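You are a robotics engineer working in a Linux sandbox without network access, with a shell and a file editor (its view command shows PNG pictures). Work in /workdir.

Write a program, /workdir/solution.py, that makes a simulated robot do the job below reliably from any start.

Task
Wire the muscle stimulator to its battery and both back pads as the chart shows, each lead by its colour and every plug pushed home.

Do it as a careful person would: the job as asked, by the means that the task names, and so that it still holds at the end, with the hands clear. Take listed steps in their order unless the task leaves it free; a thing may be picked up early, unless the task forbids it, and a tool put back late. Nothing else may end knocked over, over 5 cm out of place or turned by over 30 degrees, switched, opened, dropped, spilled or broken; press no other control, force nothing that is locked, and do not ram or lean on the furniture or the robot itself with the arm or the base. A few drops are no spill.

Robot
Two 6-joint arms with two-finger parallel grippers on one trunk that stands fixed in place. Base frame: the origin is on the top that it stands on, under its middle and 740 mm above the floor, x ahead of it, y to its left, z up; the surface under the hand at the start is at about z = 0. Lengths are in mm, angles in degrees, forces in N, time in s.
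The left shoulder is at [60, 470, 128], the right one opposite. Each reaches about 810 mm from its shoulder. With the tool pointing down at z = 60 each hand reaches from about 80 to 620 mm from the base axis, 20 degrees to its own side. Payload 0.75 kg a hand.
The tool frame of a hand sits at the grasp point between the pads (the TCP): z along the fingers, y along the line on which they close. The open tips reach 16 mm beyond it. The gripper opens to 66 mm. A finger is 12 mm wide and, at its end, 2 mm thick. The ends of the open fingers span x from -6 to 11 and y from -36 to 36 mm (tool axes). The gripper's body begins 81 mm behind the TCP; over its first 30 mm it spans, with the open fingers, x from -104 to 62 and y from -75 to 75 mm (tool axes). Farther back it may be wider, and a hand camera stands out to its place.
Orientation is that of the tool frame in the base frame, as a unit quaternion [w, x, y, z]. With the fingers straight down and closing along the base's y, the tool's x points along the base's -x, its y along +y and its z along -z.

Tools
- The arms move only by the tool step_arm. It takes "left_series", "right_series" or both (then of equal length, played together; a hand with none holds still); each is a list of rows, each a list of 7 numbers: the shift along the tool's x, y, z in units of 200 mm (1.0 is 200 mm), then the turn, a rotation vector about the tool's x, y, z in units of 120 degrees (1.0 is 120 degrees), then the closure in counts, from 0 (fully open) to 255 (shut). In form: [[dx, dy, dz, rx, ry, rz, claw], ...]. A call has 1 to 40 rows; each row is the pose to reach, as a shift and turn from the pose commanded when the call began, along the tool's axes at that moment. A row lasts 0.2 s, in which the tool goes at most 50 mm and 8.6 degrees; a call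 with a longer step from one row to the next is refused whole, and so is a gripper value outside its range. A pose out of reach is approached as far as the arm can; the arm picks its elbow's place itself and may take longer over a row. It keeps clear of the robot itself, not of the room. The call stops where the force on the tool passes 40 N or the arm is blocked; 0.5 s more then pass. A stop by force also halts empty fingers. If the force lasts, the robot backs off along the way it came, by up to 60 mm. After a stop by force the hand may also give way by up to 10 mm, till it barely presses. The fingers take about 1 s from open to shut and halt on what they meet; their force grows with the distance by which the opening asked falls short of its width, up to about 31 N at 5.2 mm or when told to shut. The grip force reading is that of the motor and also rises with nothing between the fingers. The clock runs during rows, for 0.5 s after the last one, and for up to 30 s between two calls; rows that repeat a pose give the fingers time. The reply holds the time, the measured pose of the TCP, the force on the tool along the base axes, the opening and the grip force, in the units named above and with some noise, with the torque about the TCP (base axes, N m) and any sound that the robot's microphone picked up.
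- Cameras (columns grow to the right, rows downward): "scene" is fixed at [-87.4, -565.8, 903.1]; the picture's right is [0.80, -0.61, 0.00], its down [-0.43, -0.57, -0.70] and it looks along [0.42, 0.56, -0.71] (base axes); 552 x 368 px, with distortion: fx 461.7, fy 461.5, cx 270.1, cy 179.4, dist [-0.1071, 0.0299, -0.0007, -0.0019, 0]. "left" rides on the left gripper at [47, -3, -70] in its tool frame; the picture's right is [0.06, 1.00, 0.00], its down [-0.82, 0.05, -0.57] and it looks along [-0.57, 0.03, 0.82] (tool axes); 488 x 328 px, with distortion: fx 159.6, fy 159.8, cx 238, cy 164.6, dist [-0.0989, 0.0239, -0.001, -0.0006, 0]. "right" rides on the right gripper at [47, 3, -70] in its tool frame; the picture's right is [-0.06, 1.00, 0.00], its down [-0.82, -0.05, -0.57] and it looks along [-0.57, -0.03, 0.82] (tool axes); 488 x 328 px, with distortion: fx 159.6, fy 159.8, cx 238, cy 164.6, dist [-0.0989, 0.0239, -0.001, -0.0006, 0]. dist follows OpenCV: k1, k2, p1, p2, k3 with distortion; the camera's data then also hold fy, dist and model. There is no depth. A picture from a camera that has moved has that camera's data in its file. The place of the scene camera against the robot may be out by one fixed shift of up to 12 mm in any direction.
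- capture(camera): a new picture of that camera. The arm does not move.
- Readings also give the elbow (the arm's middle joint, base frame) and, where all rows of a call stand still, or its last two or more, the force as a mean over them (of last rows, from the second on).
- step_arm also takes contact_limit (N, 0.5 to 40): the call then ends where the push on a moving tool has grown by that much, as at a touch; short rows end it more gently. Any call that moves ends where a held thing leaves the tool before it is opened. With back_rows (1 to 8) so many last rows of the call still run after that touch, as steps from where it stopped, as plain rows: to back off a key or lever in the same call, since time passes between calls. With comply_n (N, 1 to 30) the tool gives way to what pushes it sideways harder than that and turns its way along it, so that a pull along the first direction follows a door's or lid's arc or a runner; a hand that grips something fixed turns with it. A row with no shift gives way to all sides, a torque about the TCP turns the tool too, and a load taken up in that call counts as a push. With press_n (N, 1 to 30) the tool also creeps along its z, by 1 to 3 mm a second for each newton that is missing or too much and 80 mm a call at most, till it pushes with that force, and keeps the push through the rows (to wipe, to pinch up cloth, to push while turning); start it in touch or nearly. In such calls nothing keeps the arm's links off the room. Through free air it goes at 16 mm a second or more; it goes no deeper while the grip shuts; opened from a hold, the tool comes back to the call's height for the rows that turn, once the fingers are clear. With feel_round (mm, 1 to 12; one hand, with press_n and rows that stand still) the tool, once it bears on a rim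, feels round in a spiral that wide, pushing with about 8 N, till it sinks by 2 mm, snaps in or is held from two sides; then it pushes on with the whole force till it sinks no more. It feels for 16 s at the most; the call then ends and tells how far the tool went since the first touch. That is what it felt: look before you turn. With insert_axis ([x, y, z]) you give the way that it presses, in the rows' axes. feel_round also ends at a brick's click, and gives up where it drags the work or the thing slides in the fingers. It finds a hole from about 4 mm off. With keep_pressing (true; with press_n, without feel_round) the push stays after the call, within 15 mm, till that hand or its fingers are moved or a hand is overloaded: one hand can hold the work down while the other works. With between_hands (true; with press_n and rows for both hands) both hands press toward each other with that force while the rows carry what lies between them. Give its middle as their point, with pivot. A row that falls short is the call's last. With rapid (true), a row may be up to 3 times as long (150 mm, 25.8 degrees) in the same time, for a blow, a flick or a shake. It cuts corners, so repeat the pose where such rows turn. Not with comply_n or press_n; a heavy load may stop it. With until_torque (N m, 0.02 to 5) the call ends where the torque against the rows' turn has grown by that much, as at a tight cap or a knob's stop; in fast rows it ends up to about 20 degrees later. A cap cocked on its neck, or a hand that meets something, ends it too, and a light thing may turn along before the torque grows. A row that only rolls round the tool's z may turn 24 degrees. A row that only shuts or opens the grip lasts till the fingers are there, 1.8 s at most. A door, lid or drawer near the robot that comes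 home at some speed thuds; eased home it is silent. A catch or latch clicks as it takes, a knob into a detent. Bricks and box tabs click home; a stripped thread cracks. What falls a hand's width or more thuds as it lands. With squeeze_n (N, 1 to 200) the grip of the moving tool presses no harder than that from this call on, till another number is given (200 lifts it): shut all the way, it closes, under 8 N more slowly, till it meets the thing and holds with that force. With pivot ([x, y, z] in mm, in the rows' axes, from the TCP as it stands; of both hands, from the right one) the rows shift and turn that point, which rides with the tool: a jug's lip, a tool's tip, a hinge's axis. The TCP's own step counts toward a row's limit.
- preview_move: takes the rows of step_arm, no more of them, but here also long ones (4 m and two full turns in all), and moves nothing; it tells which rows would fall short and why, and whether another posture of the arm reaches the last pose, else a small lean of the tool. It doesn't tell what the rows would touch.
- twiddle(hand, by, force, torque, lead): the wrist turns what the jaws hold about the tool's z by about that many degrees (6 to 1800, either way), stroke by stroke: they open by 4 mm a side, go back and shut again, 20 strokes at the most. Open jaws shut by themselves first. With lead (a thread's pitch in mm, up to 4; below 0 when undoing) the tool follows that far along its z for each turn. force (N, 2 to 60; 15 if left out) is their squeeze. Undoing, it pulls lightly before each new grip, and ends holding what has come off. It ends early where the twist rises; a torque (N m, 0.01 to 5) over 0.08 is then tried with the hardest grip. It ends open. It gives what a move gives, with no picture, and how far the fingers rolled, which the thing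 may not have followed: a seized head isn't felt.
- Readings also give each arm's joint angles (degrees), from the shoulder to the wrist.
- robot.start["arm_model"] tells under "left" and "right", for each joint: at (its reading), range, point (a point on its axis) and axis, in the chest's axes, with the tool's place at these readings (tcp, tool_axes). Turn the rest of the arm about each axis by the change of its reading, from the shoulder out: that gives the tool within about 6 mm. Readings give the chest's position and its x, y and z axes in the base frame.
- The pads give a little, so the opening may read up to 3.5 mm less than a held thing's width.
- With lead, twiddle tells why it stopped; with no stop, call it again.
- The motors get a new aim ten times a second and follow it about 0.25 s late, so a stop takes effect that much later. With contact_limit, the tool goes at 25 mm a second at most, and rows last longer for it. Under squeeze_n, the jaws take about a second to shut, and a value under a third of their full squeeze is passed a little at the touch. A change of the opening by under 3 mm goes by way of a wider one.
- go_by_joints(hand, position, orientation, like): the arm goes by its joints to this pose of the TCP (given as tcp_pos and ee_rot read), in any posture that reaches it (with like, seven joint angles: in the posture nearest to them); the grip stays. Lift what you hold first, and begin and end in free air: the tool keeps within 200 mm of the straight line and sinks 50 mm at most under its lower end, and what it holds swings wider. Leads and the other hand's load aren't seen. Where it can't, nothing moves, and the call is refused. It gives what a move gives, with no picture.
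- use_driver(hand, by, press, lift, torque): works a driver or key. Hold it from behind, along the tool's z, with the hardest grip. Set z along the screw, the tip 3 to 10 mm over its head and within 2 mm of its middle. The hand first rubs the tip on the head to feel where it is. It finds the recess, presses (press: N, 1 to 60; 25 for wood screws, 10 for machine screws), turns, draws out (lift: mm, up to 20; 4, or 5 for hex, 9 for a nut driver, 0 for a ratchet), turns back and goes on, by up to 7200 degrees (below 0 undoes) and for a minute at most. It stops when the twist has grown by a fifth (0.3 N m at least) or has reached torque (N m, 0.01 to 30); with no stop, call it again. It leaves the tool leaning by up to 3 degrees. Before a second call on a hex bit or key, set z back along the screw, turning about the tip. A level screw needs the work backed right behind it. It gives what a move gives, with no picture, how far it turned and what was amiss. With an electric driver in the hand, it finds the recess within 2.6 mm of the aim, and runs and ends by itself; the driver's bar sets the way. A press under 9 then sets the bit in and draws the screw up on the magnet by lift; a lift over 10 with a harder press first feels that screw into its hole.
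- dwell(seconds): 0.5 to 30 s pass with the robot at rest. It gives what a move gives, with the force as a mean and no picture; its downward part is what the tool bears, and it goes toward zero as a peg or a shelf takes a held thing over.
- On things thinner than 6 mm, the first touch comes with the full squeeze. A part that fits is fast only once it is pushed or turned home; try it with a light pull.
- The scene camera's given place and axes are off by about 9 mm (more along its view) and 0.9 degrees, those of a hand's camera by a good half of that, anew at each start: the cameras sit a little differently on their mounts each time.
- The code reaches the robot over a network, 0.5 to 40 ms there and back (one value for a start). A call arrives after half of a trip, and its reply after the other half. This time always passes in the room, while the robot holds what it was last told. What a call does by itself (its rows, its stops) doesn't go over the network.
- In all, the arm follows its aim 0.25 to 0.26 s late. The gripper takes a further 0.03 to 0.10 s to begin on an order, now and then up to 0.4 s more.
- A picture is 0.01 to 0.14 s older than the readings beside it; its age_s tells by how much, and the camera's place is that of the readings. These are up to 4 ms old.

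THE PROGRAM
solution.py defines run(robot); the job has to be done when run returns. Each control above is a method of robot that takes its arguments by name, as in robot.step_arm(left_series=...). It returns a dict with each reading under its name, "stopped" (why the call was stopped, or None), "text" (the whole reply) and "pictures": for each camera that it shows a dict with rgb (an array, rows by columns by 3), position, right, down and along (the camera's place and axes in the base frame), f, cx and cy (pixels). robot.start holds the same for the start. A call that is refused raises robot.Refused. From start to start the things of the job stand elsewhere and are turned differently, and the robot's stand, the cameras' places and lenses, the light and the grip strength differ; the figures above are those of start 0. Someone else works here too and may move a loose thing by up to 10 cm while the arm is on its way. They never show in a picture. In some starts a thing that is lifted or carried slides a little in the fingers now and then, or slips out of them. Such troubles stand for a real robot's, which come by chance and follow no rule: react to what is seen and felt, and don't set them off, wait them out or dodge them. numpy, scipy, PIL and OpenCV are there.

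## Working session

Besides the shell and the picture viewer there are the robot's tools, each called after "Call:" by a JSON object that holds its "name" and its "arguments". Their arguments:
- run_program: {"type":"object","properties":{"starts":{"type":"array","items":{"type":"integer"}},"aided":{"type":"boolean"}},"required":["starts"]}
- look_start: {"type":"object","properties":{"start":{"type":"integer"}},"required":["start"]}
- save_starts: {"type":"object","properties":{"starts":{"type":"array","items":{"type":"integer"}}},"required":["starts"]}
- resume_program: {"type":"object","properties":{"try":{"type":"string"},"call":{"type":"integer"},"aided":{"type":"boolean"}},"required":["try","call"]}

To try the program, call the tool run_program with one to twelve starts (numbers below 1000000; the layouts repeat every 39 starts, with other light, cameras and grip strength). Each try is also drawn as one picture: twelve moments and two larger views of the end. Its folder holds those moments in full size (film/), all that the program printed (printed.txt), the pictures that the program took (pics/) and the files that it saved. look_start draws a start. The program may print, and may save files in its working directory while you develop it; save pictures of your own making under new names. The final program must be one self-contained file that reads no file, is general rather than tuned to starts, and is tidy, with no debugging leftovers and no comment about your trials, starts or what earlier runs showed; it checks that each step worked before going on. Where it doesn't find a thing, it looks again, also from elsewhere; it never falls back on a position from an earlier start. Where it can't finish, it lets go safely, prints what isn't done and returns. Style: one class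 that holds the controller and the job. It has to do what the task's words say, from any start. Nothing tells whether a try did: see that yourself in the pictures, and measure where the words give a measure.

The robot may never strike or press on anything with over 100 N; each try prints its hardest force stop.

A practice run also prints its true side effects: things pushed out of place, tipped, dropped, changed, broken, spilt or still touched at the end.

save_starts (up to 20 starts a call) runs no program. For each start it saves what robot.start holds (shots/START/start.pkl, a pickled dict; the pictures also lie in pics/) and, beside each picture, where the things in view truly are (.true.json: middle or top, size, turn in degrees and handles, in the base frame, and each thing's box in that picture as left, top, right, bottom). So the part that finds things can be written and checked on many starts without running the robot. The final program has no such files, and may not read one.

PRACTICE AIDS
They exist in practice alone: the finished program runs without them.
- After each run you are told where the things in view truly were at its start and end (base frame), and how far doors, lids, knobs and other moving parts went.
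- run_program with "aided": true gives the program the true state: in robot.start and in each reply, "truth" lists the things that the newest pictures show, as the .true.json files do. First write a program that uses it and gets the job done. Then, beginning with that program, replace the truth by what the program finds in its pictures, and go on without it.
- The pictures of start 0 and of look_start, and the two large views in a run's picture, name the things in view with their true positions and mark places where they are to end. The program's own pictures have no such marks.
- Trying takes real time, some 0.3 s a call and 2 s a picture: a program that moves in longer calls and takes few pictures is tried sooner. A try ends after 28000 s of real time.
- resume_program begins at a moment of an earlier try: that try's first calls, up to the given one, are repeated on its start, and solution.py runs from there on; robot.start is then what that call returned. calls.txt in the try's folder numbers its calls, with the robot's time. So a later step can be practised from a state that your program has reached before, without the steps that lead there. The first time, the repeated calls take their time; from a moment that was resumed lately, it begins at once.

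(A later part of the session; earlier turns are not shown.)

```bash
cd /workdir; cat src/e_plugs.py
```

```text
    # ------------------------------------------------------------------ seeing the plugs

    @staticmethod
    def fingers(opening):
        return (FINGER_CORNERS + [0, opening / 2, 0]) * [[[1, 1, 1]], [[1, -1, 1]]]

    @staticmethod
    def disc(size):
        return cv2.getStructuringElement(cv2.MORPH_ELLIPSE, (size, size))

    def open_pixels(self, view):
        """1 where the fingers leave the view free, else 0."""
        mask = np.ones(view.grey.shape, np.uint8)
        for finger in self.project(view.arm.lens, self.mount(view.arm), self.fingers(view.width)):
            corner = view.arm.lens.size * [finger[:, 0].mean() > view.arm.lens.centre[0], 1]
            cv2.fillConvexPoly(mask, cv2.convexHull(np.int32(np.round([*finger, corner]))), 0)
        return cv2.erode(mask, np.ones((5, 5), np.uint8)).astype(np.float32)

    def on_bench(self, points):
        """Whether points lie on the part of the table between the arms' bases and the devices."""
        x, y = points[..., 0], points[..., 1]
        free = (x > 50) & (x < self.places["chart"][0] - 100) & (np.hypot(x - 30, abs(y) - 470) > 110)
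        for owner, (half_width, _, _) in DEVICES.items():
            local = self.within(self.face(owner), points)
            free &= (local[..., 2] > 4) | (abs(local[..., 0]) > half_width + 4)
        return free

    def table_grid(self, view, height, step):
        """Points at that height round the camera, and which of them show the bench."""
        camera = self.camera(view)
        reach = 1.6 * (camera[2, 3] - height)
        x, y = np.mgrid[max(camera[0, 3] - reach, 40):min(camera[0, 3] + reach, 480):step,
                        camera[1, 3] - reach:camera[1, 3] + reach:step]
        grid = np.dstack([x, y, np.full_like(x, height)])
        near = np.hypot(x - camera[0, 3], y - camera[1, 3]) < reach
        return grid, near & self.on_bench(grid) & (self.flatten(view, view.open, grid) > 0.99)

    def read_tints(self, view):
        """Gives each pixel its share, from 0 to 1, of each lead's colour."""
        view.open = self.open_pixels(view)
        level = np.log(cv2.GaussianBlur(view.rgb, (0, 0), 0.6) + 6)
        grid, shown = self.table_grid(view, TABLE, 6.0)
        samples = self.flatten(view, level, grid)[shown] if shown.sum() > 60 else level[view.open > 0]
        view.level = level = level - np.median(samples, axis=0)
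        tint = level[..., [0, 2]] - level[..., 1:2]
        view.shares = {}
        for colour, own in TINTS.items():
            size = np.hypot(*own)
            along, across = tint @ own / size, abs(tint @ [-own[1], own[0]]) / size
            view.shares[colour] = np.float32(np.clip(1.6 * along / size - 0.3, 0, 1)
                                             * np.clip(2.5 - across / (0.04 + 0.2 * abs(along)), 0, 1))
        shine = cv2.morphologyEx(level.min(2), cv2.MORPH_TOPHAT, self.disc(9)) > 0.15
        shine &= level.max(2) > 0.2
        for share in view.shares.values():
            share[shine] = cv2.morphologyEx(share, cv2.MORPH_CLOSE, self.disc(9))[shine]
        coloured = cv2.dilate(np.linalg.norm(tint - TINTS["black"], axis=2), np.ones((3, 3), np.uint8))
        coloured += cv2.dilate(np.uint8((level[..., 0] > 0.3) & (tint[..., 1] < -0.33)), np.ones((5, 5), np.uint8))
        # Unlike a shadow on the blue table, a black lead is as free of blue as the fingers are.
        red, _, blue = np.median(level[view.open == 0], axis=0)
        neutral = (level[..., 0] - 1.1 * level[..., 2]) / np.clip(red - blue, 0.18, 0.36)
        view.shares["black"] = np.float32(
            np.clip((neutral - 0.35) / 0.53, 0, 1)
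            * np.clip(0.6 - level[..., 2] / 0.3, 0, 1) * np.clip((0.6 - coloured) / 0.15, 0, 1))
        view.leads = self.lead_masks(view)

    def plug_pose(self, state):
        """The pose of a plug from its (x, y, z, heading, rise)."""
        return self.pose(state[:3], self.turn(UP * state[3]) @ self.turn([0, -state[4], 0]))

    def outline_depth(self, lens, camera, pose, pixels):
        """How many pixels deep each pixel lies within the outline of each part of a plug."""
        depths = []
        for points in PLUG_PARTS:
            part = self.project(lens, camera, self.apply(pose, points))
            hull = part[cv2.convexHull(np.float32(part), returnPoints=False).ravel()]
            along = np.roll(hull, -1, 0) - hull
            normals = along[:, ::-1] * [-1, 1] / (np.linalg.norm(along, axis=1, keepdims=True) + 1e-9)
            depths.append((normals @ pixels.T - (hull * normals).sum(1, keepdims=True)).min(0))
        return np.array(depths)

    def fit_outline(self, view, colour, place, guesses, spread):
        """Fits a plug's outline to a colour, from the best of these states; place(state) is its pose.

        Gives the state, and a score that is 1 for a plug that is seen whole and alone.
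        """
        lens, camera, share = view.arm.lens, self.camera(view), view.shares[colour]
        scale = lens.focus[0] / max(self.within(camera, place(guesses[0])[:3, 3])[2], 30)

        def surroundings(states, margin, stride):
            corners = np.vstack([self.project(lens, camera, self.apply(place(state), np.vstack(PLUG_PARTS)))
                                 for state in states])
            low = np.clip(corners.min(0) - margin, 0, lens.size).astype(int)
            high = np.clip(corners.max(0) + margin, 0, lens.size).astype(int)
            pixels = np.mgrid[low[0]:high[0]:stride, low[1]:high[1]:stride].reshape(2, -1).T
            pixels = pixels[view.open[pixels[:, 1], pixels[:, 0]] > 0]
            return pixels, share[pixels[:, 1], pixels[:, 0]]

        def errors(state, blur):
            depth = self.outline_depth(lens, camera, place(state), pixels).max(0)
            return (strength[0] * (1 + np.tanh((depth - 0.1) / blur)) / 2 - values) / 0.3

        strength, stride = np.ones(1), max(int(1.5 * scale), 1)
        pixels, values = surroundings(guesses, 3, stride)
        start = np.array(min(guesses, key=lambda guess: np.square(errors(guess, 1 + scale)).sum()), float)
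        state = start.copy()
        for blur, stride in ((1 + scale, stride), (1.1, 1)):
            pixels, values = surroundings([state], 3 + 2 * blur, stride)
            self.fit([(state, start, spread), (strength, 1, 0.3)],
                     [(lambda: errors(state, blur), [state, strength])], 4)
        depths = self.outline_depth(lens, camera, place(state), pixels)
        front, back = self.project(lens, camera, self.apply(place(state), [(10, 0, 0), (-10, 0, 0)]))
        aside = abs((pixels - back) @ ((front - back)[::-1] * [1, -1]))
        barrel, outer = depths[0] > 1, depths.max(0)
        tail, rim = (depths[0] < -1) & (outer > 0.5), (outer < -1.5) & (outer > -4)
        if barrel.sum() < 200 * scale ** 2 or tail.sum() < 3 or rim.sum() < 20:
            return state, 0.0
        middle = aside < 0.5 * aside[barrel].max()
        nose = rim & middle & ((pixels - front) @ (front - back) > 0)
        disc = self.disc(2 * int(4.5 * scale + 0.5) + 1)
        bulk = 0.3 * values + 0.7 * cv2.morphologyEx(share, cv2.MORPH_OPEN, disc)[pixels[:, 1], pixels[:, 0]]
        spill = max(1.8 * bulk[rim].mean(), bulk[nose].sum() / (nose.sum() + 1))
        return state, 0.8 * values[barrel & ~middle].mean() + 0.2 * values[tail].mean() - spill

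    def fit_lying(self, view, colour, near, headings):
        guesses = [[*(near[:2] + along * self.ahead(heading)[:2]), TABLE + PLUG_RADIUS, heading, 0]
                   for heading in headings for along in (0, 6, -6)]
        state, score = self.fit_outline(view, colour, self.plug_pose, guesses, [10, 10, 0.05, 0.5, 0.002])
        plug = Record(colour=colour, place=state[:3], heading=state[3], radius=PLUG_RADIUS, part="barrel",
                      behind=0, range=np.linalg.norm(state[:3] - self.camera(view)[:3, 3]))
        if colour == "black":
            along, across = np.mgrid[-10:11:2.0, -4:5:2.0]
            barrel = self.apply(self.plug_pose(state), np.dstack([along, across, 0 * along]))
            level = np.median(self.flatten(view, view.level, barrel), axis=(0, 1))
            score -= 2.5 * max(np.linalg.norm(level[[0, 2]] - level[1] - TINTS[colour]) - 0.08, 0)
        plug.handles = self.trace_cable(view, plug) if score > 0.3 else []
        astray = not self.places["right pad"][1] - 160 < state[1] < self.places["left pad"][1] + 200
        pixel = self.pixels(view, plug.place)
        cut_off = min(*pixel, *(view.arm.lens.size - pixel)) < 10
        plug.score = score - 0.25 * (astray or cut_off) - 0.03 * (5 - sum(30 < spot.behind < 55 for spot in plug.handles))
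        for spot in (plug, *plug.handles):
            spot.crowding, spot.apart = self.crowding(view, spot) if plug.range < CLOSE_RANGE else (0, False)
        return plug

    def find_plugs(self, view, colours):
        """The loose plugs of these colours that a picture shows on the table."""
        self.read_tints(view)
        grid, shown = self.table_grid(view, TABLE + PLUG_RADIUS, 2.0)
        pixels = self.pixels(view, grid).astype(np.float32)
        plugs = []
        for colour in colours:
            flat = cv2.remap(view.shares[colour] * view.open, pixels, None, cv2.INTER_LINEAR)
            thick = cv2.GaussianBlur(flat, (0, 0), 2.5) - 0.8 * cv2.GaussianBlur(flat, (0, 0), 12)
            peaks = shown & (thick > 0.35) & (thick == cv2.dilate(thick, np.ones((17, 17), np.uint8)))
            found = []
            for middle in grid[peaks][np.argsort(-thick[peaks])[:4]]:
                plug = self.fit_lying(view, colour, middle, np.arange(-170, 180, 20) * DEG)
                if plug.score < 0.75:
                    turned = self.fit_lying(view, colour, plug.place, plug.heading + np.arange(160, 201, 10) * DEG)
                    plug = max(plug, turned, key=lambda fit: fit.score)
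                if plug.score > 0.36 and all(np.linalg.norm(plug.place - other.place) > 15 for other in found):
                    found.append(plug)
            plugs += found
        return plugs

    def trace_cable(self, view, plug):
        """The spots by which a lying plug can be taken if its barrel is not free: its top, pin and cable."""
        def spot(part, place, behind, radius=CABLE_RADIUS):
            return Record(colour=plug.colour, part=part, place=place, heading=heading, radius=radius, behind=behind)

        share, heading = view.shares[plug.colour] * view.open, plug.heading
        spots = [spot("top", plug.place, 0, PLUG_RADIUS), spot("pin", plug.place + 25 * self.ahead(heading), -25)]
        place = plug.place - 21 * self.ahead(heading)
        for behind in range(26, 90, 5):
            bends = np.arange(-24, 25, 3) * DEG * min((behind - 21) / 15, 1)
            rays = [[place - length * self.ahead(heading + bend) for length in range(3, 15, 2)] for bend in bends]
            seen = self.flatten(view, share, np.array(rays)).mean(1) - 0.5 * abs(bends)
            heading += bends[seen.argmax()]
            place = np.r_[(place - 5 * self.ahead(heading))[:2], max(place[2] - 1.5, TABLE + CABLE_RADIUS)]
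            spots += [spot("cable", place, behind)] if seen.max() > 0.3 else []
        return spots

    def lead_masks(self, view):
        """For each lead, 1 at the pixels that surely show it."""
        def clean(mask):
            return cv2.medianBlur(np.float32(mask), 3)

        def around(mask, size):
            return cv2.distanceTransform(np.uint8(mask == 0), cv2.DIST_L2, 3) <= size

        masks = {colour: clean(share * view.open > 0.5) for colour, share in view.shares.items()}
        # Colour bleeds: the edge of yellow passes for green, and a shadow beside a coloured lead for black.
        masks["green"] *= ~around(masks["yellow"], 3)
        light = view.level.max(2)
        black = masks.pop("black") * (light < -0.2)
        lines = (cv2.morphologyEx(light, cv2.MORPH_BLACKHAT, self.disc(21)) > 0.2) & ~around(sum(masks.values()), 5.5)
        return {**masks, "black": clean(black * around(clean(black * lines), 16))}

    def crowding(self, view, spot):
        """How much stray cable lies on and beside a spot where fingers would close, and whether none is near."""
        along, across = np.meshgrid(np.arange(-7 - 0.5 * spot.radius, 10 + 2 * spot.radius, 0.8), np.linspace(-17, 17, 43))
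        points = self.apply(self.plug_pose([*spot.place, spot.heading, 0]), np.dstack([along, across, 0 * along]))
        seen = {colour: self.flatten(view, mask, points) > 0.5 for colour, mask in view.leads.items()}
        light = self.flatten(view, view.level.max(2), points)
        if spot.behind == 0:
            seen["black"] |= (light < np.median(light, axis=1, keepdims=True) - 0.5) & (np.hypot(along, across) < 7)
        seen[spot.colour] &= (abs(across) > spot.radius + 3) & (spot.behind >= 0)
        near = np.any(list(seen.values()), axis=0)
        length = np.count_nonzero(along[0] < 3 + spot.radius)
        stray, across = (near & (abs(across) < max(spot.radius + 5, 9)))[:, :length], across[:, :length]
        beside = [(stray & (side * across > spot.radius + 1)).any(0).mean() for side in (1, -1)]
        over = stray[(abs(across) < 7) & (abs(across) > 3.5 * (spot.part == "pin"))].mean()
        crowding = 2 * over + min(5 * min(beside), 1) if spot.part == "top" else 10 * over + max(beside)
        return crowding, near.sum() < 5

    def snags(self, view, colours):
        """Where round the fingertips each of these leads shows, and which of them lie on the held barrel."""
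        self.read_tints(view)
        held, mount = view.arm.held, self.mount(view.arm)
        x, y = np.mgrid[-14:28:0.6, -14:14:0.6]
        pixels = self.project(view.arm.lens, mount, np.dstack([x, y, 8 + 0 * x]))
        seen = np.dstack([self.sample(view.leads[colour], pixels) > 0.5 for colour in TINTS])
        seen &= [colour in colours and colour != held.colour for colour in TINTS]
        depth = self.outline_depth(view.arm.lens, mount, self.grip(held.state), pixels.reshape(-1, 2))[0]
        return seen, seen[depth.reshape(x.shape) > 2].sum(0) * (held.behind == 0) > 25

    def grip(self, state):
        """A held plug's pose in the tool frame."""
        return self.pose(0, self.attitude()) @ self.plug_pose(state)

    def edge_scores(self, view, camera, poses):
        """How clearly a picture shows the edges of a plug's barrel in each of these poses."""
        level = cv2.GaussianBlur(view.rgb, (0, 0), 0.6) / 100
        pixels = self.project(view.arm.lens, camera, [self.apply(pose, PLUG_EDGES) for pose in poses])
        along = np.gradient(pixels, axis=2)
        along *= 0.8 / np.linalg.norm(along, axis=-1, keepdims=True)
        steps = [np.linalg.norm(self.sample(level, pixels + step) - self.sample(level, pixels - step), axis=-1)
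                 for step in (along[..., ::-1] * [1, -1], along)]
        return (np.sqrt(steps[0] + 0.01) - np.sqrt(steps[1] + 0.01)).mean((1, 2))

    def fit_grip(self, view, expected):
        """The state of the plug in the fingers, found by its edges, and how clear these are."""
        # The plug may lie farther forward, nearer to the camera, or with its pin higher.
        modes = np.array([[1, 0, 0, 0, 0], [-0.5, 0, 0.87, 0, 0], [0, 0, 0, 0, DEG]])
        changes = np.array(list(itertools.product(np.arange(-12, 12, 0.6), [0], range(-24, 25, 4))))
        for scale in (1, 1, 1, 0.5, 0.25, 0):
            scores = self.edge_scores(view, self.mount(view.arm), map(self.grip, expected + changes @ modes))
            best = np.argmax(scores - np.log1p(np.abs(changes) / [3, 3, 6]) @ [0.02, 0.05, 0.025])
            change = changes[best]
            changes = change + scale * np.array(list(itertools.product((-1, 0, 1), repeat=3))) * [0.4, 1.5, 2]
        return expected + change @ modes, scores[best]
```

```bash
cd /workdir; sed -n 1,260p src/f_hand.py
```

```text
    # ------------------------------------------------------------------ choosing poses

    def clearance(self, pose, opening, spare=None):
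        """How far the hand stays from devices, chart, trunk and the plugs in all sockets but one."""
        fingers = self.fingers(opening)
        part = np.linspace(0, 1, 12)[:, None, None, None]
        points = self.apply(pose, np.vstack([(part * fingers + (1 - part) * fingers[:, :1]).reshape(-1, 3), BODY]))
        gaps = [self.within(self.face("chart"), points)[:, 2], np.hypot(points[:, 0], points[:, 1]) - TRUNK_RADIUS]
        for owner, (half_width, height, hump) in DEVICES.items():
            across, up, out = self.within(self.face(owner), points).T
            gaps.append(np.max([abs(across) - half_width, up - height - np.clip(-out - 15, 0, hump), out], axis=0))
        for socket in self.filled - {spare}:
            mouth, inward = self.socket_place(socket)
            nearest = mouth - np.outer(np.clip((mouth - points) @ inward, 0, 30), inward)
            gaps.append(np.linalg.norm(points - nearest, axis=1) - PLUG_RADIUS)
        return np.min(gaps)

    def reaches(self, arm, pose):
        wrist = self.apply(pose, [0, 0, -HAND_LENGTH])
        return np.linalg.norm(wrist - arm.points[1]) < ARM_REACH and self.inverse(arm, pose) is not None

    def allowed(self, arm, pose):
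        """Asks the robot whether it could take a pose near its own base."""
        if np.linalg.norm(pose[:2, 3] - arm.points[0, :2]) > 300:
            return True
        rows = self.rows(arm, [self.command_for(arm, self.inverse(arm, pose))])
        try:
            return "every row is in reach" in self.robot.preview_move(**{arm.side + "_series": rows})["text"]
        except self.robot.Refused:
            return False

    def grasp_pose(self, spot, way):
        """The tool's pose round a lying plug or a spot of its cable, with the fingertips near the table."""
        rotation = self.attitude(spot.heading / DEG + way.flip, way.pitch, way.roll)
        tips = TABLE + TIP_GAPS[spot.part]
        depth = (spot.place[2] + (self.fingers(2 * spot.radius) @ rotation[2]).min() - tips) / rotation[2, 2]
        return self.pose(spot.place - rotation @ [0.5, 0, depth], rotation)

    def choose_grasp(self, arms, spot, direct):
        """The easiest way for one of these arms to take a spot, or None. A direct way suits plugging in."""
        ways, flips, tilts = [], [0] if direct else [0, 180], [0, -7, 7] + ([] if direct else [20, -25])
        opening = GRIP_OPENING if spot.apart or spot.behind else NARROW_OPENING
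        for flip, tilt, roll in itertools.product(flips, tilts, (0, 8, -8, 16, -16, 25, -25)):
            way = Record(spot=spot, direct=direct, flip=flip, pitch=tilt + GRIP_PITCH * (spot.part == "barrel"),
                         roll=roll, opening=opening + 2 * (spot.radius - PLUG_RADIUS))
            pose = self.grasp_pose(spot, way)
            above = self.shifted(pose, -HOVER * pose[:3, 2])
            gap = min(self.clearance(step, way.opening) for step in [pose, *self.between(pose, above, 30, 10)])
            cost = abs(roll) + 1.5 * abs(tilt) + flip / 4 + 8 * max(4 - gap, 0)
            ways += [(cost + np.linalg.norm(spot.place - arm.points[1]) / 20, arm, way, pose, above)
                     for arm in arms if gap > -4]
        for _, arm, way, pose, above in sorted(ways, key=lambda entry: entry[0]):
            if self.reaches(arm, pose) and self.reaches(arm, above) and self.allowed(arm, pose):
                return Record(arm=arm, **vars(way))
        return None

    def choose_way(self, spots, socket):
        """The way to take the first of these spots that can be taken, or None."""
        for spot in spots:
            way = spot.part == "barrel" and self.choose_grasp(self.servers(socket), spot, True)
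            way = way or self.choose_grasp(self.arms, spot, False)
            if way:
                return way
        return None

    def handles(self, plug, socket):
        """The spots by which to take a plug. The barrel comes first, unless it is crowded or has failed."""
        def cost(spot):
            same = [abs(spot.behind - other.behind) < 12 for other in self.tried[socket] if other.part == spot.part]
            if spot is plug:
                return spot.crowding + len(same)
            return (spot.crowding + HANDICAPS[spot.part] + abs(spot.behind - 33) / 300 * (spot.part == "cable")
                    + 0.3 * (detours + len(same) + sum(same)))

        detours = sum(spot.part != "barrel" for spot in self.tried[socket])
        return sorted([plug, *plug.handles], key=cost)

    def front(self):
        """How far ahead the devices' fronts are when they stand against the batten."""
        return self.places["chart"][0] - CHART_SETBACK

    def slack(self, socket):
        """How far a socket can give way before its device stands against the batten."""
        return max(self.front() - self.socket_place(socket)[0][0], 0)

    def seat(self, socket, back=0.0, roll=0.0):
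        """The pose of a plug that stands so far out of its home in a socket."""
        mouth, inward = self.socket_place(socket)
        rotation = np.column_stack([inward, np.cross(UP, inward), UP]) @ self.turn([roll * DEG, 0, 0])
        return self.pose(mouth - (HALF_BARREL + back) * inward, rotation)

    def usual_grip(self):
        """A well held plug's pose in the tool frame."""
        return self.pose([0.5, 0, 11], self.attitude(0, GRIP_PITCH).T)

    def roll_for(self, arm, socket):
        """The least lean to its own side (degrees) with which an arm serves a socket, or None."""
        for roll in -arm.sign * np.arange(0, 25, 4):
            if self.reaches(arm, self.seat(socket, -self.slack(socket) - 10, roll) @ np.linalg.inv(self.usual_grip())):
                return roll
        return None

    def servers(self, socket):
        """The arms that can plug into a socket, the nearer one first."""
        across = self.socket_place(socket)[0][1]
        return [arm for arm in sorted(self.arms, key=lambda arm: -arm.sign * across)
                if self.roll_for(arm, socket) is not None]

    # ------------------------------------------------------------------ taking and laying down

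    def rise(self, arm):
        """Draws the hand back along its fingers, then up to where it passes over everything."""
        for _ in range(2):
            pose = self.tool(arm)
            missing = TRAVEL_HEIGHT - pose[2, 3]
            if missing > 12:
                clear = self.shifted(pose, -min(missing, HOVER) * pose[:3, 2])
                clear = clear if self.reaches(arm, clear) else self.shifted(pose, missing / 2 * UP)
                self.move(arm, clear, self.shifted(clear, (TRAVEL_HEIGHT - clear[2, 3]) * UP), step=20, free=False)
        if not arm.command_known:
            self.anchor(arm)

    def park(self, arm):
        rest = self.station(arm, *REST)
        if np.linalg.norm(self.tool(arm)[:3, 3] - rest[:3, 3]) > 20:
            self.rise(arm)
            self.move(arm, rest)

    def go(self, arm, goal):
        """Takes a hand to a pose by a way over everything, with the other arm out of the way."""
        self.park(self.right if arm is self.left else self.left)
        change = self.difference(self.tool(arm), goal)
        if np.linalg.norm(change[:2]) < 25 and np.linalg.norm(change[3:]) < 20 * DEG:
            arrived = self.move(arm, goal, step=20)
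        else:
            self.rise(arm)
            over = self.shifted(goal, max(TRAVEL_HEIGHT - goal[2, 3], 0) * UP)
            arrived = self.move(arm, over, goal, step=25 if arm.held else 35)
        if not arrived:
            raise self.Setback(f"the {arm.side} hand was stopped on its way")

    def look_at(self, arm, point, back, aside, height, pitch):
        """A picture of a point from before it."""
        for nearer in range(0, 300, 20):
            goal = self.pose([point[0] - back, point[1] + aside + arm.sign * nearer, height],
                             self.attitude(-np.arctan2(arm.sign * nearer, back + 60) / DEG, pitch))
            if self.reaches(arm, goal):
                break
        self.go(arm, goal)
        return self.look(arm)

    def settle(self, arm, goal, point, tolerance, tries=6):
        """Moves until a point of the tool is at its goal within the tolerance along each tool axis."""
        for _ in range(tries):
            if not self.move(arm, goal, step=12):
                raise self.Setback(f"the {arm.side} hand was stopped near its goal")
            if (abs(self.within(goal, self.apply(self.tool(arm), point)) - point) < tolerance).all():
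                return

    def sight(self, view, plug, reach):
        """A plug as a picture shows it near where it was last seen, or None."""
        near = [(other.score - distance / 300, other) for other in self.note_plugs(view, [plug.colour])
                for distance in [np.linalg.norm(other.place - plug.place)] if distance < reach]
        return max(near, key=lambda entry: entry[0], default=(0, None))[1]

    def close_in(self, plug, socket):
        """Follows a plug until a hand sees it from right above, or failing that from near by."""
        for _ in range(3):
            last, way = plug, self.choose_way([plug], socket)
            arm = way.arm if way else self.left if last.place[1] > 0 else self.right
            self.plugs, plug = [other for other in self.plugs if other is not last], None
            if way:
                goal, arm.opening = self.grasp_pose(last, way), way.opening
                self.go(arm, self.shifted(goal, goal[:3, :3] @ [-16, 0, -HOVER]))
                plug = self.sight(self.look(arm), last, 130)
            if plug is None:
                arm.opening = FULL_OPENING
                plug = self.sight(self.look_at(arm, last.place, 0, 0, 125, 10), last, 130)
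            if plug is None:
                raise self.Setback(f"the {last.colour} plug is not where it was seen")
            if np.linalg.norm(plug.place - last.place) < 12 and np.cos(plug.heading - last.heading) > 0.95:
                break
        return plug

    def take(self, way, socket):
        """Picks a plug up from the table.

        Among other leads the fingers come down shut and part them as they open, and they hold softly
        until it is clear that they have caught none of them.
        """
        arm, spot, goal = way.arm, way.spot, self.grasp_pose(way.spot, way)
        self.tried[socket].append(spot)
        change = self.difference(self.tool(arm), self.shifted(goal, -HOVER * goal[:3, 2]))
        arm.opening = way.opening
        if np.linalg.norm(change[:3]) > 30 or np.linalg.norm(change[3:]) > 12 * DEG:
            self.go(arm, self.shifted(goal, -HOVER * goal[:3, 2]))
        if not spot.apart and not spot.behind:
            self.set_opening(arm, 1)
        self.settle(arm, self.shifted(goal, -23 * goal[:3, 2]), [0, 0, 12], [2, 1.5, 3], 3)
        if arm.opening != way.opening:
            self.set_opening(arm, way.opening)
        seen = not spot.behind and self.sight(self.look(arm), spot, 6)
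        if seen and np.cos(seen.heading - spot.heading) > 0.95:
            spot.place, spot.heading, spot.apart = seen.place, seen.heading, spot.apart and seen.apart
            goal = self.grasp_pose(spot, way)
        self.settle(arm, self.shifted(goal, -8 * goal[:3, 2]), [0, 0, 12], [1.3, 1.3, 1], 3)
        self.move(arm, goal, step=5, free=False)
        high = self.tool(arm)[2, 3] - goal[2, 3]
        if high > (2 if spot.part == "cable" else 0.8):
            self.move(arm, self.shifted(goal, -min(high, 2.5) * UP), step=5, free=False)
        self.shut(arm, FULL_SQUEEZE if spot.apart else SOFT_SQUEEZE)
        lying, beside = self.within(self.tool(arm) @ self.pose(0, self.attitude()),
                                    [spot.place, spot.place + self.ahead(spot.heading + np.pi / 2)])
        lying += (beside - lying) * lying[1] / (lying[1] - beside[1]) + GRIP_CREEP
        self.hold(arm, socket, [*lying, way.flip * DEG, way.pitch * DEG * (1 if way.flip else -1)], spot.behind)
        self.plugs = [other for other in self.plugs if other.colour != spot.colour
                      or (np.linalg.norm(other.place - spot.place) > 15 + abs(spot.behind) and other.score > 0.6)]
        self.lift(arm, spot.apart and not spot.behind)
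        if way.direct and not spot.apart:
            self.shut(arm)

    def hold(self, arm, socket, state, behind=0):
        arm.held = Record(socket=socket, colour=self.wiring[socket], behind=behind,
                          taken=np.array(state), state=np.array(state))

    def lift(self, arm, apart):
        """Lifts what the fingers have closed on, and puts it back unless that is the one lead alone.

        Beside a plug that seemed to lie apart, only the black lead can have been overlooked.
        """
        low = self.tool(arm)
        self.rise(arm)
        high, view = self.tool(arm), self.look(arm)
        try:
            self.check_grip(view)
            self.check_alone(arm, view, ["black"] if apart else TINTS)
        except self.Setback:
            if self.width(arm) > 0.6:
                self.move(arm, high, self.shifted(low, -20 * low[:3, 2]), step=20, free=False)
            if self.width(arm) > 11:
                self.move(arm, self.shifted(low, 3 * UP), step=7, free=False)
            self.let_go(arm)
            raise

    def check_alone(self, arm, view, colours):
        """Checks that none of these leads has come along. What only lies behind the fingers shifts as they move."""
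        pose, suspects = self.tool(arm), True
        aside = np.sign(self.within(pose, arm.points[0])[1]) * pose[:3, 1]
        ahead = np.cross(pose[:3, 1], UP)
        for shift in (None, 25 * aside, 20 * aside + 25 * ahead, 40 * aside - 15 * ahead + 20 * UP):
            if shift is not None:
                self.move(arm, self.shifted(pose, shift), step=15, free=False)
                view = self.look(arm)
                self.check_grip(view)
            seen, on_barrel = self.snags(view, colours)
            if (seen & suspects).sum((0, 1)).max() < 30:
                return
            suspects = (cv2.dilate(np.uint8(seen & suspects), self.disc(7)) > 0) | on_barrel
        raise self.Setback("another lead was caught in the fingers")
```

```bash
cd /workdir; sed -n 261,500p src/f_hand.py
```

```text
    def check_grip(self, view):
        """Measures how the plug sits in the fingers now."""
        held = view.arm.held
        if view.width < (0.6 if held.behind else 11):
            raise self.Setback(f"the {held.colour} plug is not in the fingers")
        if not held.behind:
            state, score = self.fit_grip(view, held.taken)
            held.state = state if score > 0.15 else held.state

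    def lay_pose(self, arm, place, heading):
        """The tool's pose in which the held plug lies at that place."""
        spot = place - arm.held.behind * self.ahead(heading)
        goal = self.plug_pose([*spot[:2], TABLE + PLUG_RADIUS + 1, heading, 0]) @ np.linalg.inv(self.grip(arm.held.state))
        goal[2, 3] += max(TABLE + 1.5 - self.apply(goal, self.fingers(GRIP_OPENING))[..., 2].min(), 0)
        return goal

    def lay(self, arm, place, heading):
        """Lays the held plug on the table and lets go. One that dangles lands first, and its cable behind it."""
        goal, dangling = self.lay_pose(arm, place, heading), max(arm.held.behind - 20, 0)
        self.go(arm, self.shifted(goal, (20 + abs(arm.held.behind)) * UP + 0.8 * dangling * self.ahead(heading)))
        self.move(arm, goal, step=7, free=False)
        self.let_go(arm)

    def let_go(self, arm):
        """Opens the fingers, draws back, and notes where the plug has come to lie."""
        colour, arm.held = arm.held.colour, None
        self.set_opening(arm, GRIP_OPENING)
        self.rise(arm)
        self.set_opening(arm, FULL_OPENING)
        self.note_plugs(self.look(arm), [colour])

    def lay_down(self, arm):
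        """Lays the held plug on a clear spot near by, from which a hand can take it to its socket."""
        held, servers = arm.held, self.servers(arm.held.socket)
        taker = servers[0] if len(servers) == 1 else arm
        now = self.tool(arm) @ self.grip(held.state)
        sides = self.places["right pad"][1] - 90, self.places["left pad"][1] + 90
        if taker is arm:
            across = np.clip(arm.sign * max(arm.sign * now[1, 3], 60), *sides)
            heading = np.clip(np.arctan2(now[1, 0], now[0, 0]), -70 * DEG, 70 * DEG)
        else:
            across, heading = -60 * arm.sign, -45 * DEG * arm.sign
        middle = np.array([np.clip(now[0, 3], 200, self.front() - 110), across])
        self.go(arm, self.pose([middle[0] + 20, across + 60 * arm.sign, 160], self.attitude(0, 8)))
        view = self.look(arm)
        self.check_grip(view)
        self.read_tints(view)
        grid, shown = self.table_grid(view, TABLE + CABLE_RADIUS, 3.0)
        room = np.min([3 * cv2.distanceTransform(np.uint8(shown & (self.flatten(view, share, grid) < 0.3)), cv2.DIST_L2, 5)
                       + 10 * (colour == held.colour) for colour, share in view.shares.items()], axis=0)
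        merit = np.minimum(room, 30) - np.abs(grid[..., :2] - middle) @ [0.06, 0.1]
        merit -= 50 * ((grid[..., 1] < sides[0]) | (grid[..., 1] > sides[1]) | (grid[..., 0] < 130))
        for place in grid.reshape(-1, 3)[np.argsort(-merit.ravel())[:2500:5]]:
            goal = self.lay_pose(arm, place, heading)
            again = self.plug_pose([*place[:2], TABLE + PLUG_RADIUS, heading, 0]) @ np.linalg.inv(self.usual_grip())
            if all(self.reaches(hand, self.shifted(pose, 60 * UP + [8, -8 * hand.sign, 0]))
                   and self.clearance(pose, GRIP_OPENING) > 15 for hand, pose in ((arm, goal), (taker, again))):
                self.tried[held.socket] = [spot for spot in self.tried[held.socket] if spot.part != "barrel"]
                return self.lay(arm, place, heading)
        raise self.Setback(f"no room to lay the {held.colour} plug down")

    # ------------------------------------------------------------------ plugging in

    def tip(self, arm):
        """The place of the held plug's tip."""
        length = HALF_BARREL + PIN_LENGTH[arm.held.colour]
        return self.apply(self.tool(arm) @ self.grip(arm.held.state), [length, 0, 0])

    def line_up(self, arm, socket, roll, gap, aim=0.0):
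        """Holds the pin's tip that far before a socket, the more exactly the nearer it is."""
        grip, pin = self.grip(arm.held.state), PIN_LENGTH[arm.held.colour]
        goal = self.shifted(self.seat(socket, pin + gap, roll) @ np.linalg.inv(grip), aim)
        if self.inverse(arm, goal) is None:
            raise self.Setback(f"socket {socket} is out of reach")
        if np.linalg.norm(self.difference(self.tool(arm), goal)[1:3]) > 20:
            self.go(arm, goal)
        tolerance = (0.6 + gap / 12) * np.array([2, 1, 1])
        self.settle(arm, goal, self.apply(grip, [HALF_BARREL + pin, 0, 0]), tolerance)

    def follow_socket(self, arm, socket):
        """Sights the socket between the fingers. False if it is not where it was."""
        view, owner = self.look(arm), SOCKETS[socket][0]
        self.check_grip(view)
        self.match_marks(view, 6, [owner])
        own = [mark.socket == socket for mark, _ in view.seen]
        if not any(own) or np.abs(self.mark_errors(view)[own]).max(1).min() > 3.5:
            return False
        place = self.places[owner]
        self.adjust([view], [(place, place.copy(), [0.7, 0.7, 0.2 * DEG])], 0.2)
        arm.drift = view.drift.copy()
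        return True

    def slant(self, arm, inward):
        """How the camera's line of sight over the pin's tip falls for each mm into a socket."""
        ray = self.tip(arm) - (self.tool(arm) @ self.mount(arm))[:3, 3]
        return ray / (ray @ inward) - inward

    def push(self, arm, socket, roll, aim=None):
        """Feeds the pin into a socket until it snaps home or goes no farther. True if it is well in.

        The tip comes down the line of sight, which meets the hole however far off that is, and keeps the height
        at which it touches. With no aim, the pin is in the hole already. The joints are soft, so what the plug
        falls short of each step is kept as a force along its axis, a smaller one till the pin has entered.
        A loose device slides back and squares up against the batten; the hand turns with it.
        """
        pin = PIN_LENGTH[arm.held.colour]
        from_tip = np.linalg.inv(self.grip(arm.held.state) @ self.pose([HALF_BARREL + pin, 0, 0], np.eye(3)))
        mouth, inward = self.socket_place(socket)
        skew, slack, slant = self.places[SOCKETS[socket][0]][2], self.slack(socket), self.slant(arm, inward)
        point, left = self.tip(arm), np.cross(UP, inward)
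        line, heading, force, lift = np.r_[point[:2], mouth[2]], skew, 0.0, 0.0
        touched = entered = aim is None
        self.snapped = False
        for _ in range(70):
            depth = (point - mouth) @ inward
            if not touched:
                line = mouth + aim + np.clip(depth + (1.5 if force < 0.3 else -0.7), -3, 1.2) * slant
                touched = force > 1 or depth > 4
            if not entered and depth > 4.5 + (slack if force > 2.5 else 0):
                entered, line = True, np.r_[point[:2], line[2] + np.clip(point[2] - line[2], -0.5, 1)]
            if force > (PUSH_FORCE if entered else ENTRY_FORCE) or depth > pin + slack + 8:
                break
            heading = skew * np.clip(1 - (depth - pin + 4) / (slack + 2), 0, 1)
            ahead, miss = self.ahead(heading), line - point
            lift = np.clip(lift + 0.5 * touched * (miss[2] - np.clip(miss[2], -0.8, 0.8)), -4, 4)
            step = (2.5 if force < 5 else 1.5) * ahead + (0.3 if entered else 1) * (miss @ left) * left
            goal = self.pose(point + step + (miss[2] + lift) * UP,
                             self.turn(heading * UP) @ self.turn([roll * DEG, 0, 0]))
            going = self.exert(arm, goal @ from_tip, point, force * ahead)
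            moved, point = (self.tip(arm) - point) @ ahead, self.tip(arm)
            strain = -ahead @ self.reading[arm.side + "_ft_force"]
            if self.snapped or not going or self.width(arm) < 11 or strain > STRAIN_LIMIT:
                break
            give = 1000 * (np.square(self.levers(arm, point) @ ahead) / STIFFNESS).sum()
            force = max(force + np.clip((2.5 - moved) / give * min(1 + force / 2, 2.2), -2, 1.2), 0)
        self.exert(arm, self.tool(arm), point, np.zeros(3))
        depth = (self.tip(arm) - mouth) @ inward
        inside = pin if self.snapped else np.clip(depth - slack, 0, pin)
        if depth > 4:
            self.put_socket(socket, self.tip(arm) - inside * self.ahead(heading), heading)
        return inside > 7

    def put_socket(self, socket, mouth, heading):
        """Notes that a socket's device has moved to there."""
        owner, along, _ = SOCKETS[socket]
        self.places[owner][:] = *(mouth + along * self.ahead(heading + np.pi / 2))[:2], heading

    def back_out(self, arm, socket):
        """Draws the pin straight back from a socket. False if the socket has come along with it."""
        mouth, inward = self.socket_place(socket)
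        way_back = 18 + (self.tip(arm) - mouth) @ inward
        self.move(arm, self.shifted(self.tool(arm), -way_back * inward), step=5, free=False)
        view = self.look(arm)
        self.check_grip(view)
        self.match_marks(view, 8, [SOCKETS[socket][0]])
        if any(mark.socket == socket for mark, _ in view.seen):
            return True
        self.put_socket(socket, self.tip(arm) - 5 * inward, np.arctan2(inward[1], inward[0]))
        return False

    def push_again(self, arm, socket, roll, gap):
        """Takes a plug that sticks in its socket afresh, squarely, and pushes it on."""
        grip = self.usual_grip()
        goal, arm.opening = self.seat(socket, gap, roll) @ np.linalg.inv(grip), GRIP_OPENING
        self.go(arm, self.shifted(goal, -45 * goal[:3, 2]))
        self.settle(arm, goal, grip[:3, 3], [1.5, 0.8, 0.8])
        self.shut(arm)
        self.hold(arm, socket, [-0.5, 0, -11, 0, -GRIP_PITCH * DEG])
        self.push(arm, socket, roll)
        self.leave_plug(arm)

    def approach(self, arm, socket, gaps):
        """Brings the pin up to a socket, sighting it at each gap. Gives the hand's lean."""
        trusted = False
        for _ in range(3):
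            roll = self.roll_for(arm, socket)
            if roll is None:
                raise self.Setback(f"socket {socket} is out of reach")
            if self.clearance(self.seat(socket, 2, roll) @ np.linalg.inv(self.grip(arm.held.state)), 16) < 0:
                raise self.Setback(f"the {arm.held.colour} plug sits askew in the fingers")
            for gap in gaps:
                self.line_up(arm, socket, roll, gap)
                if not self.follow_socket(arm, socket) and gap > 10 and not trusted:
                    break
            else:
                return roll
            # Either the device has moved, or a cable hides the socket from here.
            before = self.socket_place(socket)[0]
            self.find_device(arm, socket)
            gaps, trusted = (40, 18, 9), np.linalg.norm(self.socket_place(socket)[0] - before) < 3
        raise self.Setback(f"socket {socket} does not stay in its place")

    def plug_in(self, arm, socket):
        """Puts the held plug into a socket and lets go of it there."""
        self.find_device(arm, socket)
        if self.popped:
            raise self.Setback("a plug was pulled out")
        for count, (left, up) in enumerate(AIMS):
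            roll = self.approach(arm, socket, (14,) if count else (40, 18, 9))
            inward = self.socket_place(socket)[1]
            aim = left * np.cross(UP, inward) + up * UP
            self.line_up(arm, socket, roll, 4.5, aim - 5 * self.slant(arm, inward))
            if self.push(arm, socket, roll, aim):
                break
            if not self.back_out(arm, socket):
                self.push(arm, socket, roll)
                break
            if not arm.command_known:
                self.line_up(arm, socket, roll, 40)
                self.anchor(arm)
        else:
            raise self.Setback(f"the {arm.held.colour} plug did not go into socket {socket}")
        self.filled.add(socket)
        self.tried[socket].clear()
        self.leave_plug(arm)

    def leave_plug(self, arm):
        arm.held = None
        self.set_opening(arm, GRIP_OPENING)
        self.rise(arm)
```

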